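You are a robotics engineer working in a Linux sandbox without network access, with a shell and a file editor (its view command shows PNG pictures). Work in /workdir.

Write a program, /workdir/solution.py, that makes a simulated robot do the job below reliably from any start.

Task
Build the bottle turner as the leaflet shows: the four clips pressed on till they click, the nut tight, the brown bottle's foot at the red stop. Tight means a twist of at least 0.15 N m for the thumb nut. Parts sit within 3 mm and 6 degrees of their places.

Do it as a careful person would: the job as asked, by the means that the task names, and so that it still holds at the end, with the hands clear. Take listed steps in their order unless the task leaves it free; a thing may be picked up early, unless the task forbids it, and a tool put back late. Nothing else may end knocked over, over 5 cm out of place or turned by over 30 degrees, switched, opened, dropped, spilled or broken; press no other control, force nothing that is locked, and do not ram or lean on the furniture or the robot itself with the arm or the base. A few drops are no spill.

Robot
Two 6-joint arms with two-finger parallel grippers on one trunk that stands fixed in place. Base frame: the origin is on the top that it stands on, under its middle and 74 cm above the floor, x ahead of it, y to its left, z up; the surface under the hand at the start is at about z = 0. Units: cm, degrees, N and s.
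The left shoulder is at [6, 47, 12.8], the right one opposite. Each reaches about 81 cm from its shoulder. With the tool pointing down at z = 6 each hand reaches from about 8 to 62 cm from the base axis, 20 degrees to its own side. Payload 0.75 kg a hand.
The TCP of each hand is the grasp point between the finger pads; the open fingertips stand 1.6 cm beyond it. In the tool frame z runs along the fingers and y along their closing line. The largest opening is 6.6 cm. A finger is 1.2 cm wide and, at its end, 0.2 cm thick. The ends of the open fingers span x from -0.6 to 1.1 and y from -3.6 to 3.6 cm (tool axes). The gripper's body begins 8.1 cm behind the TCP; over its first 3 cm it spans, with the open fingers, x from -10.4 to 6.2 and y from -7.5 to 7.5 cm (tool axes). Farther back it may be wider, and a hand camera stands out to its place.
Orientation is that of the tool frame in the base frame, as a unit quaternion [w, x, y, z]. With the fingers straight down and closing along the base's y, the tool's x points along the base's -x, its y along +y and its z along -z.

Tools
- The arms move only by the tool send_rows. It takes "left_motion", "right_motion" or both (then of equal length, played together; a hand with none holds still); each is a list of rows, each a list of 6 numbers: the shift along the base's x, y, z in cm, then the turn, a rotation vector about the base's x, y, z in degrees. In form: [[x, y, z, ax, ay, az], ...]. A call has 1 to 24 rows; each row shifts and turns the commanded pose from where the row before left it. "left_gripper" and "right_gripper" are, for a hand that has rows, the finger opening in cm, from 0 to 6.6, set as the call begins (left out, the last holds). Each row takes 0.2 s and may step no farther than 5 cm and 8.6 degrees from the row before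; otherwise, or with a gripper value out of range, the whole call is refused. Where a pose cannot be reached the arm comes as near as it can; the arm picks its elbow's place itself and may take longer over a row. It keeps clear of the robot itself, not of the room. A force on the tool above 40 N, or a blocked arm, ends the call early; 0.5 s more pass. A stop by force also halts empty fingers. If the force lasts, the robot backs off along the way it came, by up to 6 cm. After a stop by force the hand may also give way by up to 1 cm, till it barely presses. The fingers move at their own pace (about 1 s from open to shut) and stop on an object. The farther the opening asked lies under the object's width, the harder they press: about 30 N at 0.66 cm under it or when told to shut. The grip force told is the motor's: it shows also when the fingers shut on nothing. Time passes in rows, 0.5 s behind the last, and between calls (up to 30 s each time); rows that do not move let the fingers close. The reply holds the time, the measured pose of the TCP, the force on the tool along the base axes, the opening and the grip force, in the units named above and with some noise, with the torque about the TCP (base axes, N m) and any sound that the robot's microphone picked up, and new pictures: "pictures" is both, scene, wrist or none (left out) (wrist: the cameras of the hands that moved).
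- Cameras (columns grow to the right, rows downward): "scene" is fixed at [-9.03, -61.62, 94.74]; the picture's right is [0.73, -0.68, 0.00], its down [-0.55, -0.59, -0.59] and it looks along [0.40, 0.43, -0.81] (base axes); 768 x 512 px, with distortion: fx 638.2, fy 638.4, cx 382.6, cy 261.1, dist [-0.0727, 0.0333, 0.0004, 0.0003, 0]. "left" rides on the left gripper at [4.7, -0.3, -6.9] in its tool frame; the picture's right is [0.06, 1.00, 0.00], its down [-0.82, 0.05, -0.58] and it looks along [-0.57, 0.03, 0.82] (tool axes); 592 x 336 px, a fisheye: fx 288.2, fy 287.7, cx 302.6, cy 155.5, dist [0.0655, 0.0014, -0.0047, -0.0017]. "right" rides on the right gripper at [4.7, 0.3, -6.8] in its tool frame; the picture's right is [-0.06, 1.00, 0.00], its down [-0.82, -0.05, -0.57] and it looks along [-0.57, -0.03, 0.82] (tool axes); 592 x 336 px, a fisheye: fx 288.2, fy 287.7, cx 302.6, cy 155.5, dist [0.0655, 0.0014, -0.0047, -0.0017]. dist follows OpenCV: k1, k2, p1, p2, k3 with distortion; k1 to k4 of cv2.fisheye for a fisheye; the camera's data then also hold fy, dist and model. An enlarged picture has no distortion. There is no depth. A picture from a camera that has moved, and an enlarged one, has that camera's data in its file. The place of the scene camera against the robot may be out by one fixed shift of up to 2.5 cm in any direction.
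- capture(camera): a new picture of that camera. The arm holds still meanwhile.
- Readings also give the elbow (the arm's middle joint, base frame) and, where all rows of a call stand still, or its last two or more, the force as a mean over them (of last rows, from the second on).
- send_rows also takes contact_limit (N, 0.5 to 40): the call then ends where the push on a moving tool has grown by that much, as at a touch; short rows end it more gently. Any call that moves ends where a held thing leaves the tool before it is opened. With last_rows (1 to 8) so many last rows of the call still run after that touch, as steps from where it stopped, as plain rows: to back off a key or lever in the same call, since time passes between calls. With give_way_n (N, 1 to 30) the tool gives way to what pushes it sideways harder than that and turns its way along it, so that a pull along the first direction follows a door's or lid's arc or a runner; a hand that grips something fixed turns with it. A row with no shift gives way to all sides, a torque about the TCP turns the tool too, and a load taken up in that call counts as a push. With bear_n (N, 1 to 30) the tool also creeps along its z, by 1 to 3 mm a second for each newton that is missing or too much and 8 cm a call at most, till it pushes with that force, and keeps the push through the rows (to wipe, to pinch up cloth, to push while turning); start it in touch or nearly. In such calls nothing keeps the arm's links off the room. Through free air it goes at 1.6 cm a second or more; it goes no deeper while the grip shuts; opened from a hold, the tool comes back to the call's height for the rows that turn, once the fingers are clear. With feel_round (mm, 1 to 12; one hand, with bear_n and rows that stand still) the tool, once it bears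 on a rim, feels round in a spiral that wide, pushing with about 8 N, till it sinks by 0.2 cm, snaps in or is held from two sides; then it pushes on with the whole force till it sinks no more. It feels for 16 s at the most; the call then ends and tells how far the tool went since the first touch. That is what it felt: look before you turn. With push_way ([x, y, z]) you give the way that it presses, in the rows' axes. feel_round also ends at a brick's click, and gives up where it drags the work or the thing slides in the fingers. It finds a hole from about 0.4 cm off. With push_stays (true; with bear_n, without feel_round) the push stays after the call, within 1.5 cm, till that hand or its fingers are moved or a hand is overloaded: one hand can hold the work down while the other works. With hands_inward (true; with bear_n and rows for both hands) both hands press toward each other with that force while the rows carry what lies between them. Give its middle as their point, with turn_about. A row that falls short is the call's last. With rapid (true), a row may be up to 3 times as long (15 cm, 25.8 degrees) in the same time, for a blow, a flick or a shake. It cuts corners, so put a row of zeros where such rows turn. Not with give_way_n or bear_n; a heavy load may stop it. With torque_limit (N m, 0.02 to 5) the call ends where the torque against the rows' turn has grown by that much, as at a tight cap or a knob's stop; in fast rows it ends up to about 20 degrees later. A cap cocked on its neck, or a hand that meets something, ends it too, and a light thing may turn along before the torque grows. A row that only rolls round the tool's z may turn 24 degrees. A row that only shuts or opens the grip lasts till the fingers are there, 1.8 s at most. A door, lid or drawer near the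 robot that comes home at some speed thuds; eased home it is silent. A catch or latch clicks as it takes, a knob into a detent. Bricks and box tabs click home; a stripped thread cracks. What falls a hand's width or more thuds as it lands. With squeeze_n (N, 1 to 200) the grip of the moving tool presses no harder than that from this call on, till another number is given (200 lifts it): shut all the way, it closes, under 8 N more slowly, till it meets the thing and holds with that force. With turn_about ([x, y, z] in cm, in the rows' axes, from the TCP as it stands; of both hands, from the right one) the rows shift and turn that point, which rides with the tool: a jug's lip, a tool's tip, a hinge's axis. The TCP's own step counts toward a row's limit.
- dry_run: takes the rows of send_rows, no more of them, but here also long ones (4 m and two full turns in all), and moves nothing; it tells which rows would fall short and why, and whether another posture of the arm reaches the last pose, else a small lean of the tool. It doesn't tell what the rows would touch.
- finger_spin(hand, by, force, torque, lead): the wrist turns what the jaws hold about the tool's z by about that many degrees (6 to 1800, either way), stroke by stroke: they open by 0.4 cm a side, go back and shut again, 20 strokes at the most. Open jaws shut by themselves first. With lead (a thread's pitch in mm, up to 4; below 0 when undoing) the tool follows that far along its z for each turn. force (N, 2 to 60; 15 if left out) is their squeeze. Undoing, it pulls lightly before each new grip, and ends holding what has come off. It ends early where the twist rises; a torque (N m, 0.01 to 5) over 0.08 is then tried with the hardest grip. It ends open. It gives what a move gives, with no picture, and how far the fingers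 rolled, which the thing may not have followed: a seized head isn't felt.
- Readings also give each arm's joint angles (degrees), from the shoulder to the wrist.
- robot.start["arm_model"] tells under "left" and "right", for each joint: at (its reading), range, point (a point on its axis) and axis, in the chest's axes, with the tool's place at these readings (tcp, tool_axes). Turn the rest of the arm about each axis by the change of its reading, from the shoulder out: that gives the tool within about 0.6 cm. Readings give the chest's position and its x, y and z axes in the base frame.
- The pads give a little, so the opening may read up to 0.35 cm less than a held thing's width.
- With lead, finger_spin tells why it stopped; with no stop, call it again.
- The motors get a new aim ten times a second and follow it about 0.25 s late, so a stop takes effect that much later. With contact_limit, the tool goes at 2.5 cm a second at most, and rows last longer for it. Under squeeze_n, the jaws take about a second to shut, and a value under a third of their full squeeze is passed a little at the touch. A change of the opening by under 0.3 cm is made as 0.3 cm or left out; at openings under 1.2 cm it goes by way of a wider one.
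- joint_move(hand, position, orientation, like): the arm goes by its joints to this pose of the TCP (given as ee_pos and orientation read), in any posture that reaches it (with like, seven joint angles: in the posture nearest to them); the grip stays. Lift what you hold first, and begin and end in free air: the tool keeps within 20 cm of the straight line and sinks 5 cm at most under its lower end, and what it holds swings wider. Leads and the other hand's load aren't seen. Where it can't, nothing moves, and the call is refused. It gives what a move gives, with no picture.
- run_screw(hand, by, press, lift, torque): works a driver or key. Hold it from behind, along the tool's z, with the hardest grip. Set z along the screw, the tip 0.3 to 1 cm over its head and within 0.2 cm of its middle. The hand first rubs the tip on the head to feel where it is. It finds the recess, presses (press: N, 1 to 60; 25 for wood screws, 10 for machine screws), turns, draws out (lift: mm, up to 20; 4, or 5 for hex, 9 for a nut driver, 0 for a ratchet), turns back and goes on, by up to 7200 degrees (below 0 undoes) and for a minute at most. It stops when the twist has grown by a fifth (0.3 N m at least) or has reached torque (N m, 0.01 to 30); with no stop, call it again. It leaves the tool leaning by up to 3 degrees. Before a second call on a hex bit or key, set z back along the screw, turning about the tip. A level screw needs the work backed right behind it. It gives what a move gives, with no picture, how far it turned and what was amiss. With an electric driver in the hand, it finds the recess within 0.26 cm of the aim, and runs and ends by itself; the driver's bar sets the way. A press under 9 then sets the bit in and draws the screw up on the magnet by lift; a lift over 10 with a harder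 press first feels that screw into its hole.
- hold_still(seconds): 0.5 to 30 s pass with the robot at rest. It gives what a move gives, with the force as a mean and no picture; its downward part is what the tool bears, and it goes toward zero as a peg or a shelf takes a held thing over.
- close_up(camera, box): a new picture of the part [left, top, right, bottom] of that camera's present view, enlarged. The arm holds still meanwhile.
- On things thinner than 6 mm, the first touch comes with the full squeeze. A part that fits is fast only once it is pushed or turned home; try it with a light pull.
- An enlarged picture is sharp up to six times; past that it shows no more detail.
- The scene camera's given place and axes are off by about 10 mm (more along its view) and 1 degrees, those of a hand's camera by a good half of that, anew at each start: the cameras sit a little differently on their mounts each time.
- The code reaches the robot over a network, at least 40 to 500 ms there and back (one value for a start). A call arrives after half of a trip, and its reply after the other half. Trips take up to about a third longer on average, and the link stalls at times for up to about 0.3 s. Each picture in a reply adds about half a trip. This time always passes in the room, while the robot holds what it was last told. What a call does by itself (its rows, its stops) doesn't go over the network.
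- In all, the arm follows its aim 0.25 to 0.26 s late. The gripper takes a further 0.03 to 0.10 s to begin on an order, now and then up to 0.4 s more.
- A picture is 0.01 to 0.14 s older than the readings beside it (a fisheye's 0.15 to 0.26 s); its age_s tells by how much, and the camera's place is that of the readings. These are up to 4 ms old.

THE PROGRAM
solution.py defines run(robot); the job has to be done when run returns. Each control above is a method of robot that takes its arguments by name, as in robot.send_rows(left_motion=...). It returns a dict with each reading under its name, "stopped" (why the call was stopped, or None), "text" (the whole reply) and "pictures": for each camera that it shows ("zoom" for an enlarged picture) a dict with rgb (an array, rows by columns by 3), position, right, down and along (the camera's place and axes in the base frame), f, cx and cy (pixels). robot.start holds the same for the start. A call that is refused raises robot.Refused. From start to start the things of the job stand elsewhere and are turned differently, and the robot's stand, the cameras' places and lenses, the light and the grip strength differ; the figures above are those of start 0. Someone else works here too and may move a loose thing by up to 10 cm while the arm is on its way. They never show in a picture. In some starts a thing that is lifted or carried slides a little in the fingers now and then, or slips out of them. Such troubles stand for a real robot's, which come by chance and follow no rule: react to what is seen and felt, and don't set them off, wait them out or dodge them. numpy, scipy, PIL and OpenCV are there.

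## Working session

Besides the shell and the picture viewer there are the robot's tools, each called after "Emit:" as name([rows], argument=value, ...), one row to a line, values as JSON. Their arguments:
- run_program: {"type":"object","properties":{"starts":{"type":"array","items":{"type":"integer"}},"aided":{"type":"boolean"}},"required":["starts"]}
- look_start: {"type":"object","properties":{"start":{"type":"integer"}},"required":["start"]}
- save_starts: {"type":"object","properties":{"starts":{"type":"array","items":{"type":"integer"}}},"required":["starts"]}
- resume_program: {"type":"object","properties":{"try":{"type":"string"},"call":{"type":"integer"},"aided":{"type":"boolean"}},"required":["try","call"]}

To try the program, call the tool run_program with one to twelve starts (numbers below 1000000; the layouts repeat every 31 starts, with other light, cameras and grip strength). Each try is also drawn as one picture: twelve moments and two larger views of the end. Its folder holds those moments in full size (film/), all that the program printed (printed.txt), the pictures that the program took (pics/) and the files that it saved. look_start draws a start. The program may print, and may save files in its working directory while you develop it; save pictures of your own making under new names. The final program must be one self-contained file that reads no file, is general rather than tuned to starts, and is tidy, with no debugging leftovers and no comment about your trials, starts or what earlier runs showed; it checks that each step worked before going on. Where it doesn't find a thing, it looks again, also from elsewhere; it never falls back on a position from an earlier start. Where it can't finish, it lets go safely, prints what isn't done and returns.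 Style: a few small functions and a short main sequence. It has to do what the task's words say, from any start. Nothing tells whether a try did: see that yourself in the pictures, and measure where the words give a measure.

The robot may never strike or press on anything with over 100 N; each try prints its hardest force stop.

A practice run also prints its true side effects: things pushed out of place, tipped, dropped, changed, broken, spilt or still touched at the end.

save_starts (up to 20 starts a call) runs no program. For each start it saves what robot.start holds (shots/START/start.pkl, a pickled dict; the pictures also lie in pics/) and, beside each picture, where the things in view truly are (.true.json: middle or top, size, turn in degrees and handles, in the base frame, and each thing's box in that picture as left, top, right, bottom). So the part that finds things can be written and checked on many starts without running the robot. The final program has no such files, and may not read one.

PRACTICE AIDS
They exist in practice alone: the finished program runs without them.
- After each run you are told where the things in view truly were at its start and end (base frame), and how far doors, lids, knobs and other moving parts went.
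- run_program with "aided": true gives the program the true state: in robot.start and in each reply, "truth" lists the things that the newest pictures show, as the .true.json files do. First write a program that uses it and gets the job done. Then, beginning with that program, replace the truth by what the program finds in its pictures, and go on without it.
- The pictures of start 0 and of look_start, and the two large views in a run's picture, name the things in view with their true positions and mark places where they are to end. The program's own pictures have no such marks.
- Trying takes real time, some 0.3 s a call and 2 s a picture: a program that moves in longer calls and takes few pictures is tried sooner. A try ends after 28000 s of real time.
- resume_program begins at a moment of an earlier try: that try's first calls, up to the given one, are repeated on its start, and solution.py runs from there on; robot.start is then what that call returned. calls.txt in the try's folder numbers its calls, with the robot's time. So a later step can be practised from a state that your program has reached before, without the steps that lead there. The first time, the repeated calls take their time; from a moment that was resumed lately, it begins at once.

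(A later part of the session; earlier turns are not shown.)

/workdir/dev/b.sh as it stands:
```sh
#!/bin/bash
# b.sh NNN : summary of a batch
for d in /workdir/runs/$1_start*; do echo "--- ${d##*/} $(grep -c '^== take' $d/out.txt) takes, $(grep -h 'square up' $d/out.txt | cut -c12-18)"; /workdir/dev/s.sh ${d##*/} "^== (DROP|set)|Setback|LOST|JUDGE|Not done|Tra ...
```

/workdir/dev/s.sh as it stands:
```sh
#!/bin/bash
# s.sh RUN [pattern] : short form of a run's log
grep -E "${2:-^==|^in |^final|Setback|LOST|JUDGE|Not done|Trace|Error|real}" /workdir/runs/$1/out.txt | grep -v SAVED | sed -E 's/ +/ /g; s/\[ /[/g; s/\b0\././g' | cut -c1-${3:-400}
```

Emit:
run_program(starts=[156,157,158,159,160,161,162,163,164,165,166,167], aided=true)

```text
start 156: the program ran to its end; ended at 1442 s after 821 calls; force stops 0; side effects: none; picture: runs/058_start156/film.png
truly, at the start (base frame, cm): turner base middle [30.8, 3.0, 2.3], turned -81.0 degrees; bearing block middle [31.9, 51.1, 2.5], turned -127.0 degrees; bearing block middle [34.5, 27.4, 2.5], turned -111.0 degrees; bearing block middle [18.5, 25.3, 2.5], turned -113.0 degrees; bearing block middle [28.9, 28.1, 2.5], turned -69.0 degrees; roller middle [45.6, 37.3, 2.3], turned -77.0 degrees; roller middle [51.9, 38.8, 2.3], turned -77.0 degrees; small brown bottle middle [47.2, -36.2, 3.7], turned -65.0 degrees; stop peg middle [35.0, -23.8, 4.7], turned 91.0 degrees; hopper post middle [35.2, -30.5, 7.2], turned -89.0 degrees; hopper arm middle [24.4, -35.1, 0.6], turned 168.0 degrees; sand hopper middle [35.3, -38.3, 3.7], turned 91.0 degrees; catch pan middle [16.3, -22.5, 1.5], turned -85.0 degrees; bearing clip middle [19.4, 41.1, 0.7], turned -123.0 degrees; bearing clip middle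 [28.5, 42.3, 0.7], turned -88.0 degrees; bearing clip middle [12.1, 25.1, 0.7], turned -128.0 degrees
truly, at the end (base frame, cm): turner base middle [30.8, 3.0, 2.3], turned -81.0 degrees; bearing block middle [32.0, -0.3, 3.7], turned 99.0 degrees; bearing block middle [24.1, 15.5, 3.7], turned -81.0 degrees; bearing block middle [26.7, -1.1, 3.7], turned -81.0 degrees; bearing block middle [29.3, 16.3, 3.7], turned -81.0 degrees; roller middle [30.7, 8.1, 5.4], turned -81.0 degrees; roller middle [25.4, 7.1, 5.4], turned -81.0 degrees; small brown bottle middle [28.8, 2.8, 8.7], turned -80.0 degrees; hopper post middle [37.4, -3.8, 7.9], turned -81.0 degrees; hopper arm middle [33.5, -4.4, 13.3], turned -82.0 degrees; sand hopper middle [29.9, -5.0, 14.5], turned 130.0 degrees; catch pan middle [30.4, -7.1, 2.7], turned -81.0 degrees; bearing clip middle [32.1, -0.2, 6.0], turned -80.0 degrees; bearing clip middle [26.7, -1.1, 6.0], turned -81.0 degrees; bearing clip middle [29.3, 16.4, 6.0], turned -81.0 degrees; bearing clip middle [24.1, 15.5, 6.0], turned -80.0 degrees

start 157: the program ran to its end; ended at 1531 s after 827 calls; force stops 0; side effects: none; picture: runs/058_start157/film.png
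truly, at the start (base frame, cm): turner base middle [31.3, 4.1, 2.3], turned -107.0 degrees; bearing block middle [32.6, 47.9, 2.5], turned -78.0 degrees; bearing block middle [17.4, 33.9, 2.5], turned -71.0 degrees; bearing block middle [38.9, 36.6, 2.5], turned -85.0 degrees; bearing block middle [35.1, 29.1, 2.5], turned -96.0 degrees; roller middle [50.4, 37.0, 2.3], turned -90.0 degrees; roller middle [56.8, 37.0, 2.3], turned -90.0 degrees; small brown bottle middle [44.3, -37.5, 3.7], turned -91.0 degrees; stop peg middle [36.4, -27.1, 4.7], turned 84.0 degrees; hopper post middle [35.8, -33.8, 7.2], turned -96.0 degrees; hopper arm middle [13.2, -23.7, 0.6], turned -152.0 degrees; sand hopper middle [35.0, -41.6, 3.7], turned 84.0 degrees; catch pan middle [23.2, -20.9, 1.5], turned -105.0 degrees; bearing clip middle [31.0, 33.7, 0.7], turned -94.0 degrees; bearing clip middle [12.6, 36.2, 0.7], turned -122.0 degrees; bearing clip middle [36.3, 39.8, 0.7], turned -93.0 degrees
truly, at the end (base frame, cm): turner base middle [31.3, 4.1, 2.3], turned -107.0 degrees; bearing block middle [30.9, 0.6, 3.7], turned -107.0 degrees; bearing block middle [25.8, 2.2, 3.8], turned -107.0 degrees; bearing block middle [35.9, 16.7, 3.7], turned -107.0 degrees; bearing block middle [30.8, 18.3, 3.7], turned -108.0 degrees; roller middle [33.4, 8.5, 5.4], turned -107.0 degrees; roller middle [28.2, 10.1, 5.4], turned -108.0 degrees; small brown bottle middle [29.4, 4.8, 8.6], turned -107.0 degrees; stop peg middle [32.6, 15.2, 5.4], turned 155.0 degrees; hopper post middle [34.1, -5.0, 7.9], turned -107.0 degrees; hopper arm middle [30.4, -3.7, 13.3], turned -109.0 degrees; sand hopper middle [26.9, -2.6, 14.5], turned 133.0 degrees; catch pan middle [26.5, -4.8, 2.7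], turned -107.0 degrees; bearing clip middle [35.9, 16.7, 6.0], turned -108.0 degrees; bearing clip middle [31.0, 0.6, 6.0], turned -107.0 degrees; bearing clip middle [25.6, 2.3, 6.1], turned -109.0 degrees

start 158: the program ran to its end; ended at 1350 s after 862 calls; force stops 0; side effects: none; picture: runs/058_start158/film.png
truly, at the start (base frame, cm): turner base middle [31.5, 2.6, 2.3], turned -102.0 degrees; bearing block middle [30.1, 50.0, 2.5], turned -117.0 degrees; bearing block middle [29.3, 42.6, 2.5], turned -73.0 degrees; bearing block middle [30.5, 24.1, 2.5], turned -90.0 degrees; bearing block middle [29.0, 28.6, 2.5], turned -86.0 degrees; roller middle [41.5, 41.3, 2.3], turned -113.0 degrees; roller middle [47.4, 38.8, 2.3], turned -113.0 degrees; small brown bottle middle [44.1, -35.2, 3.7], turned -82.0 degrees; stop peg middle [34.6, -24.4, 4.7], turned 82.0 degrees; hopper post middle [33.7, -31.0, 7.2], turned -98.0 degrees; hopper arm middle [21.3, -36.8, 0.6], turned -167.0 degrees; sand hopper middle [32.7, -38.7, 3.7], turned 82.0 degrees; catch pan middle [23.7, -22.0, 1.5], turned -84.0 degrees; bearing clip middle [14.7, 33.6, 0.7], turned -108.0 degrees; bearing clip middle [29.3, 32.8, 0.7], turned -118.0 degrees; bearing clip middle [24.2, 37.7, 0.7], turned -93.0 degrees
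truly, at the end (base frame, cm): turner base middle [31.5, 2.6, 2.3], turned -102.0 degrees; bearing block middle [29.8, 16.7, 3.7], turned -102.0 degrees; bearing block middle [34.9, 15.6, 3.7], turned -102.0 degrees; bearing block middle [26.3, 0.3, 3.7], turned -102.0 degrees; bearing block middle [31.5, -0.9, 3.8], turned -102.0 degrees; roller middle [33.3, 7.2, 5.4], turned 79.0 degrees; roller middle [27.9, 8.3, 5.4], turned 78.0 degrees; small brown bottle middle [29.6, 3.0, 8.7], turned -101.0 degrees; stop peg middle [31.9, 13.8, 5.4], turned 140.0 degrees; hopper post middle [35.2, -6.1, 7.9], turned -102.0 degrees; hopper arm middle [31.3, -5.3, 13.3], turned -103.0 degrees; sand hopper middle [27.8, -4.5, 14.5], turned 120.0 degrees; catch pan middle [27.5, -6.7, 2.7], turned -102.0 degrees; bearing clip middle [31.6, -0.9, 6.1], turned 78.0 degrees; bearing clip middle [34.9, 15.6, 6.0], turned -102.0 degrees; bearing clip middle [26.2, 0.3, 6.0], turned -102.0 degrees

start 159: the program ran to its end; ended at 1330 s after 810 calls; force stops 0; side effects: none; picture: runs/058_start159/film.png
truly, at the start (base frame, cm): turner base middle [33.3, 2.6, 2.3], turned -80.0 degrees; bearing block middle [32.4, 47.2, 2.5], turned -61.0 degrees; bearing block middle [35.7, 29.1, 2.5], turned -111.0 degrees; bearing block middle [33.1, 38.2, 2.5], turned -70.0 degrees; bearing block middle [30.2, 30.9, 2.5], turned -106.0 degrees; roller middle [46.6, 36.5, 2.3], turned -64.0 degrees; roller middle [52.3, 39.2, 2.3], turned -64.0 degrees; small brown bottle middle [46.0, -37.2, 3.7], turned -82.0 degrees; stop peg middle [35.9, -19.5, 4.7], turned 79.0 degrees; hopper post middle [34.6, -26.1, 7.2], turned -101.0 degrees; hopper arm middle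 [13.0, -30.1, 0.6], turned 177.0 degrees; sand hopper middle [33.2, -33.7, 3.7], turned 79.0 degrees; catch pan middle [13.8, -14.9, 1.5], turned -119.0 degrees; bearing clip middle [17.8, 45.3, 0.7], turned -61.0 degrees; bearing clip middle [24.8, 38.3, 0.7], turned -77.0 degrees; bearing clip middle [11.2, 26.5, 0.7], turned -108.0 degrees
truly, at the end (base frame, cm): turner base middle [33.3, 2.6, 2.3], turned -80.0 degrees; bearing block middle [29.3, -1.5, 3.8], turned -80.0 degrees; bearing block middle [31.7, 15.9, 3.7], turned -80.0 degrees; bearing block middle [34.6, -0.6, 3.7], turned -80.0 degrees; bearing block middle [26.5, 15.0, 3.7], turned -81.0 degrees; roller middle [33.2, 7.6, 5.4], turned -80.0 degrees; roller middle [27.8, 6.6, 5.4], turned -81.0 degrees; small brown bottle middle [31.3, 2.3, 8.6], turned -80.0 degrees; stop peg middle [29.5, 13.1, 5.4], turned -160.0 degrees; hopper post middle [40.0, -4.2, 7.9], turned -80.0 degrees; hopper arm middle [36.1, -4.8, 13.3], turned -81.0 degrees; sand hopper middle [32.5, -5.4, 14.5], turned 116.0 degrees; catch pan middle [33.1, -7.6, 2.7], turned -80.0 degrees; bearing clip middle [34.6, -0.6, 6.0], turned -80.0 degrees; bearing clip middle [29.1, -1.5, 6.1], turned -81.0 degrees; bearing clip middle [26.5, 15.0, 6.0], turned -82.0 degrees

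start 160: the program ran to its end; ended at 1426 s after 850 calls; force stops 0; side effects: none; picture: runs/058_start160/film.png
truly, at the start (base frame, cm): turner base middle [37.9, -6.2, 2.3], turned -96.0 degrees; bearing block middle [29.6, 40.1, 2.5], turned -113.0 degrees; bearing block middle [19.5, 29.2, 2.5], turned -50.0 degrees; bearing block middle [17.5, 16.9, 2.5], turned -124.0 degrees; bearing block middle [23.8, 12.3, 2.5], turned -57.0 degrees; roller middle [48.0, 29.3, 2.3], turned -111.0 degrees; roller middle [54.0, 27.0, 2.3], turned -111.0 degrees; small brown bottle middle [47.6, -44.2, 3.7], turned -112.0 degrees; stop peg middle [33.1, -31.7, 4.7], turned 101.0 degrees; hopper post middle [34.4, -38.2, 7.2], turned -79.0 degrees; hopper arm middle [11.7, -30.9, 0.6], turned 160.0 degrees; sand hopper middle [35.9, -45.9, 3.7], turned 101.0 degrees; catch pan middle [22.4, -31.3, 1.5], turned -57.0 degrees; bearing clip middle [15.5, 38.6, 0.7], turned -98.0 degrees; bearing clip middle [34.3, 17.3, 0.7], turned -53.0 degrees; bearing clip middle [26.5, 21.1, 0.7], turned -127.0 degrees
truly, at the end (base frame, cm): turner base middle [37.9, -6.2, 2.3], turned -96.0 degrees; bearing block middle [39.9, 7.1, 3.7], turned -95.0 degrees; bearing block middle [34.7, 7.6, 3.7], turned -96.0 degrees; bearing block middle [32.9, -9.1, 3.7], turned -96.0 degrees; bearing block middle [38.3, -9.6, 3.8], turned -96.0 degrees; roller middle [33.7, -0.8, 5.4], turned 84.0 degrees; roller middle [39.2, -1.2, 5.4], turned 85.0 degrees; small brown bottle middle [36.0, -5.9, 8.6], turned -95.0 degrees; stop peg middle [37.1, 5.0, 5.4], turned 143.0 degrees; hopper post middle [42.5, -14.5, 7.9], turned -96.0 degrees; hopper arm middle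 [38.6, -14.1, 13.3], turned -96.0 degrees; sand hopper middle [35.0, -13.7, 14.5], turned 149.0 degrees; catch pan middle [34.9, -15.8, 2.7], turned -96.0 degrees; bearing clip middle [38.5, -9.6, 6.1], turned 84.0 degrees; bearing clip middle [34.7, 7.6, 6.0], turned -96.0 degrees; bearing clip middle [32.9, -9.1, 6.0], turned -96.0 degrees

start 161: the program ran to its end; ended at 1655 s after 943 calls; force stops 0; side effects: none; picture: runs/058_start161/film.png
truly, at the start (base frame, cm): turner base middle [36.5, -2.6, 2.3], turned -84.0 degrees; bearing block middle [29.9, 33.8, 2.5], turned -126.0 degrees; bearing block middle [34.1, 28.0, 2.5], turned -79.0 degrees; bearing block middle [18.0, 21.6, 2.5], turned -72.0 degrees; bearing block middle [31.9, 19.3, 2.5], turned -111.0 degrees; roller middle [43.4, 29.4, 2.3], turned -106.0 degrees; roller middle [49.5, 27.7, 2.3], turned -106.0 degrees; small brown bottle middle [44.1, -32.9, 3.7], turned -95.0 degrees; stop peg middle [33.2, -31.2, 4.7], turned 91.0 degrees; hopper post middle [33.2, -37.9, 7.2], turned -89.0 degrees; hopper arm middle [17.6, -33.7, 0.6], turned 150.0 degrees; sand hopper middle [33.3, -45.7, 3.7], turned 91.0 degrees; catch pan middle [20.0, -21.3, 1.5], turned -128.0 degrees; bearing clip middle [16.3, 33.6, 0.7], turned -128.0 degrees; bearing clip middle [20.7, 29.1, 0.7], turned -70.0 degrees; bearing clip middle [27.4, 27.9, 0.7], turned -99.0 degrees
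truly, at the end (base frame, cm): turner base middle [36.5, -2.6, 2.3], turned -84.0 degrees; bearing block middle [35.7, 10.8, 3.7], turned -83.0 degrees; bearing block middle [37.6, -5.9, 3.8], turned -84.0 degrees; bearing block middle [30.5, 10.3, 3.7], turned -84.0 degrees; bearing block middle [32.2, -6.5, 3.7], turned -84.0 degrees; roller middle [31.3, 1.8, 5.4], turned -84.0 degrees; roller middle [36.7, 2.5, 5.4], turned -83.0 degrees; small brown bottle middle [34.5, -2.7, 8.6], turned -83.0 degrees; stop peg middle [33.4, 8.2, 5.4], turned 150.0 degrees; hopper post middle [42.7, -9.7, 7.9], turned -84.0 degrees; hopper arm middle [38.8, -10.2, 13.3], turned -84.0 degrees; sand hopper middle [35.2, -10.6, 14.5], turned 147.0 degrees; catch pan middle [35.7, -12.7, 2.7], turned -84.0 degrees; bearing clip middle [37.7, -5.8, 6.1], turned -82.0 degrees; bearing clip middle [35.7, 10.8, 6.0], turned -83.0 degrees; bearing clip middle [32.1, -6.5, 6.1], turned -84.0 degrees

start 162: the program ran to its end; ended at 1437 s after 869 calls; force stops 0; side effects: none; picture: runs/058_start162/film.png
truly, at the start (base frame, cm): turner base middle [34.5, -5.3, 2.3], turned -80.0 degrees; bearing block middle [19.1, 25.2, 2.5], turned -96.0 degrees; bearing block middle [31.8, 20.4, 2.5], turned -94.0 degrees; bearing block middle [35.4, 28.2, 2.5], turned -61.0 degrees; bearing block middle [31.7, 14.3, 2.5], turned -98.0 degrees; roller middle [45.5, 27.8, 2.3], turned -97.0 degrees; roller middle [51.9, 27.0, 2.3], turned -97.0 degrees; small brown bottle middle [45.9, -43.7, 3.7], turned -88.0 degrees; stop peg middle [35.9, -31.0, 4.7], turned 82.0 degrees; hopper post middle [35.0, -37.6, 7.2], turned -98.0 degrees; hopper arm middle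 [26.1, -47.4, 0.6], turned -174.0 degrees; sand hopper middle [33.9, -45.3, 3.7], turned 82.0 degrees; catch pan middle [15.2, -21.8, 1.5], turned -66.0 degrees; bearing clip middle [14.8, 35.8, 0.7], turned -118.0 degrees; bearing clip middle [12.4, 26.3, 0.7], turned -79.0 degrees; bearing clip middle [29.6, 24.5, 0.7], turned -61.0 degrees
truly, at the end (base frame, cm): turner base middle [34.5, -5.3, 2.3], turned -80.0 degrees; bearing block middle [32.8, 8.0, 3.7], turned -79.0 degrees; bearing block middle [27.6, 7.0, 3.7], turned -80.0 degrees; bearing block middle [35.9, -8.6, 3.8], turned -80.0 degrees; bearing block middle [30.6, -9.5, 3.7], turned -80.0 degrees; roller middle [34.4, -0.2, 5.4], turned -79.0 degrees; roller middle [29.0, -1.3, 5.4], turned -80.0 degrees; small brown bottle middle [32.6, -5.6, 8.6], turned -79.0 degrees; stop peg middle [30.6, 5.2, 5.4], turned 160.0 degrees; hopper post middle [41.3, -12.0, 7.9], turned -80.0 degrees; hopper arm middle [37.4, -12.7, 13.3], turned -80.0 degrees; sand hopper middle [33.8, -13.4, 14.5], turned 125.0 degrees; catch pan middle [34.4, -15.5, 2.7], turned -80.0 degrees; bearing clip middle [36.0, -8.5, 6.1], turned -80.0 degrees; bearing clip middle [30.5, -9.5, 6.0], turned -82.0 degrees; bearing clip middle [27.6, 7.0, 6.0], turned -80.0 degrees

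start 163: the program ran to its end; ended at 1479 s after 906 calls; force stops 0; side effects: none; picture: runs/058_start163/film.png
truly, at the start (base frame, cm): turner base middle [32.2, 4.6, 2.3], turned -73.0 degrees; bearing block middle [19.1, 46.0, 2.5], turned -118.0 degrees; bearing block middle [32.0, 37.9, 2.5], turned -74.0 degrees; bearing block middle [30.1, 32.0, 2.5], turned -100.0 degrees; bearing block middle [33.2, 28.6, 2.5], turned -96.0 degrees; roller middle [39.7, 34.9, 2.3], turned -95.0 degrees; roller middle [46.1, 34.4, 2.3], turned -95.0 degrees; small brown bottle middle [51.2, -32.3, 3.7], turned -84.0 degrees; stop peg middle [34.9, -23.8, 4.7], turned 80.0 degrees; hopper post middle [33.8, -30.4, 7.2], turned -100.0 degrees; hopper arm middle [22.5, -26.4, 0.6], turned 168.0 degrees; sand hopper middle [32.5, -38.1, 3.7], turned 80.0 degrees; catch pan middle [13.6, -10.2, 1.5], turned -101.0 degrees; bearing clip middle [31.4, 47.9, 0.7], turned -55.0 degrees; bearing clip middle [23.3, 38.6, 0.7], turned -67.0 degrees; bearing clip middle [21.8, 30.7, 0.7], turned -85.0 degrees
truly, at the end (base frame, cm): turner base middle [32.2, 4.6, 2.3], turned -73.0 degrees; bearing block middle [23.9, 16.1, 3.7], turned -74.0 degrees; bearing block middle [33.8, 1.5, 3.8], turned -73.0 degrees; bearing block middle [28.6, 0.0, 3.8], turned -74.0 degrees; bearing block middle [29.0, 17.6, 3.7], turned -73.0 degrees; roller middle [31.5, 9.4, 5.4], turned -73.0 degrees; roller middle [26.2, 7.9, 5.4], turned -74.0 degrees; small brown bottle middle [30.3, 4.0, 8.6], turned -73.0 degrees; stop peg middle [27.1, 14.6, 5.4], turned 146.0 degrees; hopper post middle [39.6, -1.3, 7.9], turned -73.0 degrees; hopper arm middle [35.8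, -2.4, 13.3], turned -74.0 degrees; sand hopper middle [32.3, -3.4, 14.5], turned 136.0 degrees; catch pan middle [33.2, -5.5, 2.7], turned -73.0 degrees; bearing clip middle [28.5, -0.1, 6.1], turned -73.0 degrees; bearing clip middle [34.0, 1.5, 6.1], turned -75.0 degrees; bearing clip middle [29.0, 17.6, 6.0], turned -72.0 degrees

start 164: the program ran to its end; ended at 1453 s after 835 calls; force stops 0; side effects: none; picture: runs/058_start164/film.png
truly, at the start (base frame, cm): turner base middle [30.8, 7.3, 2.3], turned -78.0 degrees; bearing block middle [29.6, 46.5, 2.5], turned -75.0 degrees; bearing block middle [35.4, 33.1, 2.5], turned -119.0 degrees; bearing block middle [27.8, 30.5, 2.5], turned -86.0 degrees; bearing block middle [33.8, 27.5, 2.5], turned -95.0 degrees; roller middle [45.5, 37.4, 2.3], turned -66.0 degrees; roller middle [51.3, 40.0, 2.3], turned -66.0 degrees; small brown bottle middle [50.9, -33.6, 3.7], turned -75.0 degrees; stop peg middle [36.8, -19.0, 4.7], turned 88.0 degrees; hopper post middle [36.6, -25.7, 7.2], turned -92.0 degrees; hopper arm middle [28.2, -38.3, 0.6], turned -154.0 degrees; sand hopper middle [36.3, -33.5, 3.7], turned 88.0 degrees; catch pan middle [18.9, -24.2, 1.5], turned -92.0 degrees; bearing clip middle [17.6, 32.1, 0.7], turned -91.0 degrees; bearing clip middle [14.4, 37.6, 0.7], turned -72.0 degrees; bearing clip middle [28.4, 37.7, 0.7], turned -110.0 degrees
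truly, at the end (base frame, cm): turner base middle [30.9, 7.3, 2.3], turned -78.0 degrees; bearing block middle [23.5, 19.4, 3.7], turned -78.0 degrees; bearing block middle [28.7, 20.6, 3.8], turned -78.0 degrees; bearing block middle [32.3, 4.1, 3.8], turned -78.0 degrees; bearing block middle [27.0, 3.0, 3.8], turned -78.0 degrees; roller middle [30.7, 12.3, 5.4], turned -78.0 degrees; roller middle [25.2, 11.0, 5.4], turned -78.0 degrees; small brown bottle middle [28.9, 6.9, 8.6], turned -78.0 degrees; stop peg middle [26.6, 17.6, 5.4], turned -162.0 degrees; hopper post middle [37.8, 0.8, 7.9], turned -78.0 degrees; hopper arm middle [33.9, 0.0, 13.3], turned -78.0 degrees; sand hopper middle [30.4, -0.7, 14.5], turned 129.0 degrees; catch pan middle [31.1, -2.8, 2.7], turned -78.0 degrees; bearing clip middle [26.8, 2.9, 6.1], turned -76.0 degrees; bearing clip middle [32.4, 4.2, 6.1], turned -80.0 degrees; bearing clip middle [28.8, 20.6, 6.1], turned -78.0 degrees

start 165: the program ran to its end; ended at 1346 s after 842 calls; force stops 0; side effects: none; picture: runs/058_start165/film.png
truly, at the start (base frame, cm): turner base middle [31.4, 7.9, 2.3], turned -97.0 degrees; bearing block middle [31.6, 45.2, 2.5], turned -65.0 degrees; bearing block middle [31.3, 38.5, 2.5], turned -109.0 degrees; bearing block middle [29.8, 31.1, 2.5], turned -97.0 degrees; bearing block middle [32.8, 27.7, 2.5], turned -85.0 degrees; roller middle [40.2, 37.8, 2.3], turned -85.0 degrees; roller middle [46.6, 38.4, 2.3], turned -85.0 degrees; small brown bottle middle [44.3, -31.9, 3.7], turned -103.0 degrees; stop peg middle [33.3, -23.0, 4.7], turned 94.0 degrees; hopper post middle [33.8, -29.7, 7.2], turned -86.0 degrees; hopper arm middle [25.3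, -28.4, 0.6], turned -165.0 degrees; sand hopper middle [34.3, -37.5, 3.7], turned 94.0 degrees; catch pan middle [15.4, -12.3, 1.5], turned -67.0 degrees; bearing clip middle [18.2, 38.2, 0.7], turned -115.0 degrees; bearing clip middle [18.5, 28.4, 0.7], turned -89.0 degrees; bearing clip middle [23.4, 35.2, 0.7], turned -105.0 degrees
truly, at the end (base frame, cm): turner base middle [31.4, 7.9, 2.3], turned -97.0 degrees; bearing block middle [26.3, 5.1, 3.7], turned -97.0 degrees; bearing block middle [31.6, 4.5, 3.7], turned -97.0 degrees; bearing block middle [33.7, 21.1, 3.7], turned -97.0 degrees; bearing block middle [28.4, 21.8, 3.7], turned -97.0 degrees; roller middle [32.7, 12.6, 5.4], turned -97.0 degrees; roller middle [27.3, 13.3, 5.4], turned -97.0 degrees; small brown bottle middle [29.4, 8.3, 8.7], turned -97.0 degrees; stop peg middle [30.8, 19.1, 5.4], turned 155.0 degrees; hopper post middle [35.7, -0.5, 7.9], turned -97.0 degrees; hopper arm middle [31.9, 0.1, 13.3], turned -98.0 degrees; sand hopper middle [28.2, 0.5, 14.5], turned 137.0 degrees; catch pan middle [28.1, -1.7, 2.7], turned -97.0 degrees; bearing clip middle [31.7, 4.5, 6.0], turned 84.0 degrees; bearing clip middle [28.4, 21.8, 6.0], turned -98.0 degrees; bearing clip middle [26.3, 5.1, 6.0], turned -98.0 degrees

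start 166: the program ran to its end; ended at 1518 s after 874 calls; force stops 0; side effects: none; picture: runs/058_start166/film.png
truly, at the start (base frame, cm): turner base middle [32.4, -8.8, 2.3], turned -86.0 degrees; bearing block middle [18.4, 37.7, 2.5], turned -64.0 degrees; bearing block middle [29.6, 26.9, 2.5], turned -97.0 degrees; bearing block middle [30.9, 23.4, 2.5], turned -117.0 degrees; bearing block middle [41.7, 11.6, 2.5], turned -104.0 degrees; roller middle [49.8, 27.2, 2.3], turned -94.0 degrees; roller middle [56.1, 26.7, 2.3], turned -94.0 degrees; small brown bottle middle [55.2, -43.2, 3.7], turned -62.0 degrees; stop peg middle [36.7, -37.4, 4.7], turned 89.0 degrees; hopper post middle [36.6, -44.1, 7.2], turned -91.0 degrees; hopper arm middle [27.2, -33.1, 0.6], turned 171.0 degrees; sand hopper middle [36.4, -51.9, 3.7], turned 89.0 degrees; catch pan middle [18.5, -26.7, 1.5], turned -84.0 degrees; bearing clip middle [29.9, 36.3, 0.7], turned -110.0 degrees; bearing clip middle [15.3, 29.1, 0.7], turned -74.0 degrees; bearing clip middle [17.8, 25.4, 0.7], turned -105.0 degrees
truly, at the end (base frame, cm): turner base middle [32.4, -8.8, 2.3], turned -86.0 degrees; bearing block middle [26.8, 4.3, 3.7], turned -86.0 degrees; bearing block middle [28.0, -12.5, 3.7], turned -86.0 degrees; bearing block middle [32.0, 4.6, 3.7], turned -85.0 degrees; bearing block middle [33.3, -12.1, 3.8], turned -86.0 degrees; roller middle [32.8, -3.8, 5.4], turned -85.0 degrees; roller middle [27.3, -4.3, 5.4], turned 94.0 degrees; small brown bottle middle [30.4, -9.0, 8.6], turned -85.0 degrees; stop peg middle [29.6, 2.1, 5.4], turned 104.0 degrees; hopper post middle [38.3, -16.2, 7.9], turned -86.0 degrees; hopper arm middle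 [34.4, -16.4, 13.3], turned -87.0 degrees; sand hopper middle [30.8, -16.6, 14.5], turned 141.0 degrees; catch pan middle [31.2, -18.9, 2.7], turned -86.0 degrees; bearing clip middle [32.0, 4.6, 6.0], turned 96.0 degrees; bearing clip middle [33.5, -12.1, 6.1], turned -86.0 degrees; bearing clip middle [27.9, -12.5, 6.0], turned 94.0 degrees

start 167: the program ran to its end; ended at 1416 s after 862 calls; force stops 0; side effects: none; picture: runs/058_start167/film.png
truly, at the start (base frame, cm): turner base middle [32.5, 5.6, 2.3], turned -84.0 degrees; bearing block middle [18.1, 34.1, 2.5], turned -77.0 degrees; bearing block middle [18.2, 27.2, 2.5], turned -125.0 degrees; bearing block middle [35.6, 38.2, 2.5], turned -76.0 degrees; bearing block middle [43.9, 25.1, 2.5], turned -78.0 degrees; roller middle [43.8, 39.2, 2.3], turned -88.0 degrees; roller middle [50.2, 39.4, 2.3], turned -88.0 degrees; small brown bottle middle [54.3, -32.3, 3.7], turned -73.0 degrees; stop peg middle [36.4, -22.3, 4.7], turned 79.0 degrees; hopper post middle [35.1, -28.9, 7.2], turned -101.0 degrees; hopper arm middle [26.2, -29.0, 0.6], turned 179.0 degrees; sand hopper middle [33.7, -36.6, 3.7], turned 79.0 degrees; catch pan middle [15.0, -20.4, 1.5], turned -98.0 degrees; bearing clip middle [35.7, 44.9, 0.7], turned -84.0 degrees; bearing clip middle [33.5, 26.3, 0.7], turned -86.0 degrees; bearing clip middle [23.0, 33.0, 0.7], turned -86.0 degrees
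truly, at the end (base frame, cm): turner base middle [32.5, 5.6, 2.3], turned -84.0 degrees; bearing block middle [33.6, 2.3, 3.8], turned -84.0 degrees; bearing block middle [31.7, 19.0, 3.7], turned -83.0 degrees; bearing block middle [28.2, 1.7, 3.7], turned -84.0 degrees; bearing block middle [26.4, 18.4, 3.7], turned 96.0 degrees; roller middle [32.7, 10.6, 5.4], turned -83.0 degrees; roller middle [27.3, 9.9, 5.4], turned 96.0 degrees; small brown bottle middle [30.6, 5.5, 8.7], turned -83.0 degrees; stop peg middle [29.3, 16.3, 5.4], turned 175.0 degrees; hopper post middle [38.7, -1.6, 7.9], turned -84.0 degrees; hopper arm middle [34.8, -2.0, 13.3], turned -85.0 degrees; sand hopper middle [31.2, -2.3, 14.5], turned 114.0 degrees; catch pan middle [31.6, -4.5, 2.7], turned -84.0 degrees; bearing clip middle [33.7, 2.3, 6.1], turned -83.0 degrees; bearing clip middle [31.7, 19.0, 6.0], turned -83.0 degrees; bearing clip middle [28.2, 1.7, 6.0], turned -83.0 degrees
```

```bash
cd /workdir && dev/b.sh 058; for d in runs/058_start*; do echo "${d##*/}: $(grep -E '^skew|pull' $d/out.txt | cut -c1-30 | tr '\n' '|')"; done
```

```text
--- 058_start156 18 takes,  -0.017
== set down clip [16. 27. .]
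JUDGE(mm) 15 arm -1,-1,-1 y-1 t1; hopp -0,-1,-1 t1; 
--- 058_start157 18 takes,  0.0947
== set down clip [16. 27. .]
JUDGE(mm) 15 arm -1,-2,-1 y-2 t1; hopp -1,-2,-1 t1; clip -0,-3,0 y-2 t3 !!
--- 058_start158 19 takes,  -0.061
== set down hopper arm [16. -27. .6]
JUDGE(mm) 15 arm -0,-2,-1 y-1 t1; hopp -1,-1,-1 t1; 
--- 058_start159 18 takes,  -0.021
== set down clip [16. 27. .]
JUDGE(mm) 15 arm -0,-2,-1 y-1 t1; hopp -1,-2,-1 t1; 
--- 058_start160 19 takes,  0.0830
== set down clip [24. 9. .]
== set down thumb nut [24. -36. .]
JUDGE(mm) 15 arm -0,-1,-1 y0 t1; hopp -0,-1,-1 t1; clip -1,4,0 y0 t4 !!; 
--- 058_start161 20 takes,  0.1503
Setback: the hand was held up on its way.
== set down clip [16. 9. .]
JUDGE(mm) 15 arm -0,-2,-1 y0 t1; hopp 0,-1,-1 t1; 
--- 058_start162 22 takes,  -0.179
== set down clip [16. . .]
== set down clip [16. 9. .]
Setback: the catch pan isn't where it was.
== set down thumb nut [16. -27. .]
JUDGE(mm) 15 arm -0,-1,-1 y0 t1; hopp 1,-1,-1 t1; clip 0,3,0 y0 t4 !!; 
--- 058_start163 18 takes,  0.1575
JUDGE(mm) 15 arm -1,-3,-1 y-1 t1; hopp -1,-2,-1 t1; clip 0,-3,0 y0 t4 !!; 
--- 058_start164 19 takes,  0.1417
== set down clip [32. 36. .]
== set down thumb nut [16. -9. .]
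JUDGE(mm) 15 arm -0,-2,-1 y0 t1; hopp -1,-2,-1 t1; clip 1,-3,0 y2 t4 !!; 
--- 058_start165 19 takes,  0.1407
Setback: the clip isn't where it was.
== set down clip [16. 27. .]
JUDGE(mm) 15 arm -1,-2,-1 y-1 t1; hopp -1,-3,-1 t1; 
--- 058_start166 19 takes,  0.0482
Setback: the clip can't be brought to its place as it is held.
== set down clip [16. -9. .]
Setback: the clip needs another grip.
== set down clip [16. . .]
JUDGE(mm) 15 arm -1,-2,-1 y-1 t1; hopp -1,-1,-1 t1; 
--- 058_start167 19 takes,  0.0953
Setback: the catch pan isn't where it was.
Setback: the thumb nut didn't stay in its place.
JUDGE(mm) 15 arm -0,-2,-1 y-1 t1; hopp -1,-1,-1 t1; 
058_start156:   pull 0.31 idle 0.06 [ 0.1   |skew -1.8 right cost 0.1|skew 0.3 right cost 0.1|
058_start157:   pull 0.28 idle 0.06 [ 0.2   |skew -3.0 right cost 0.2|skew 0.3 right cost 0.2|
058_start158:   pull 0.38 idle 0.03 [0.06 0.|skew -3.0 right cost 0.2|skew 0.6 right cost 0.2|
058_start159:   pull 0.29 idle 0.06 [0.05 0.|skew -0.7 right cost 0.1|
058_start160:   pull 0.29 idle 0.02 [0.25 0.|skew -0.7 right cost 0.1|
058_start161:   pull 0.33 idle 0.06 [ 0.16  |skew -1.4 right cost 0.1|
058_start162:   pull 0.29 idle 0.03 [0.25 0.|skew -2.0 right cost 0.1|skew 1.1 right cost 0.1|
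058_start163:   pull 0.29 idle 0.00 [0.16 0.|skew -2.1 right cost 0.1|skew 0.1 right cost 0.1|
058_start164:   pull 0.34 idle 0.01 [0.35 0.|skew -0.3 right cost 0.2|
058_start165:   pull 0.32 idle 0.00 [0.05 0.|skew -1.3 left cost 0.2|
058_start166:   pull 0.31 idle 0.05 [ 0.04 -|skew -3.2 right cost 0.1|skew -0.2 right cost 0.1|
058_start167:   pull 0.27 idle 0.00 [0.22 0.|skew -0.9 right cost 0.1|
```

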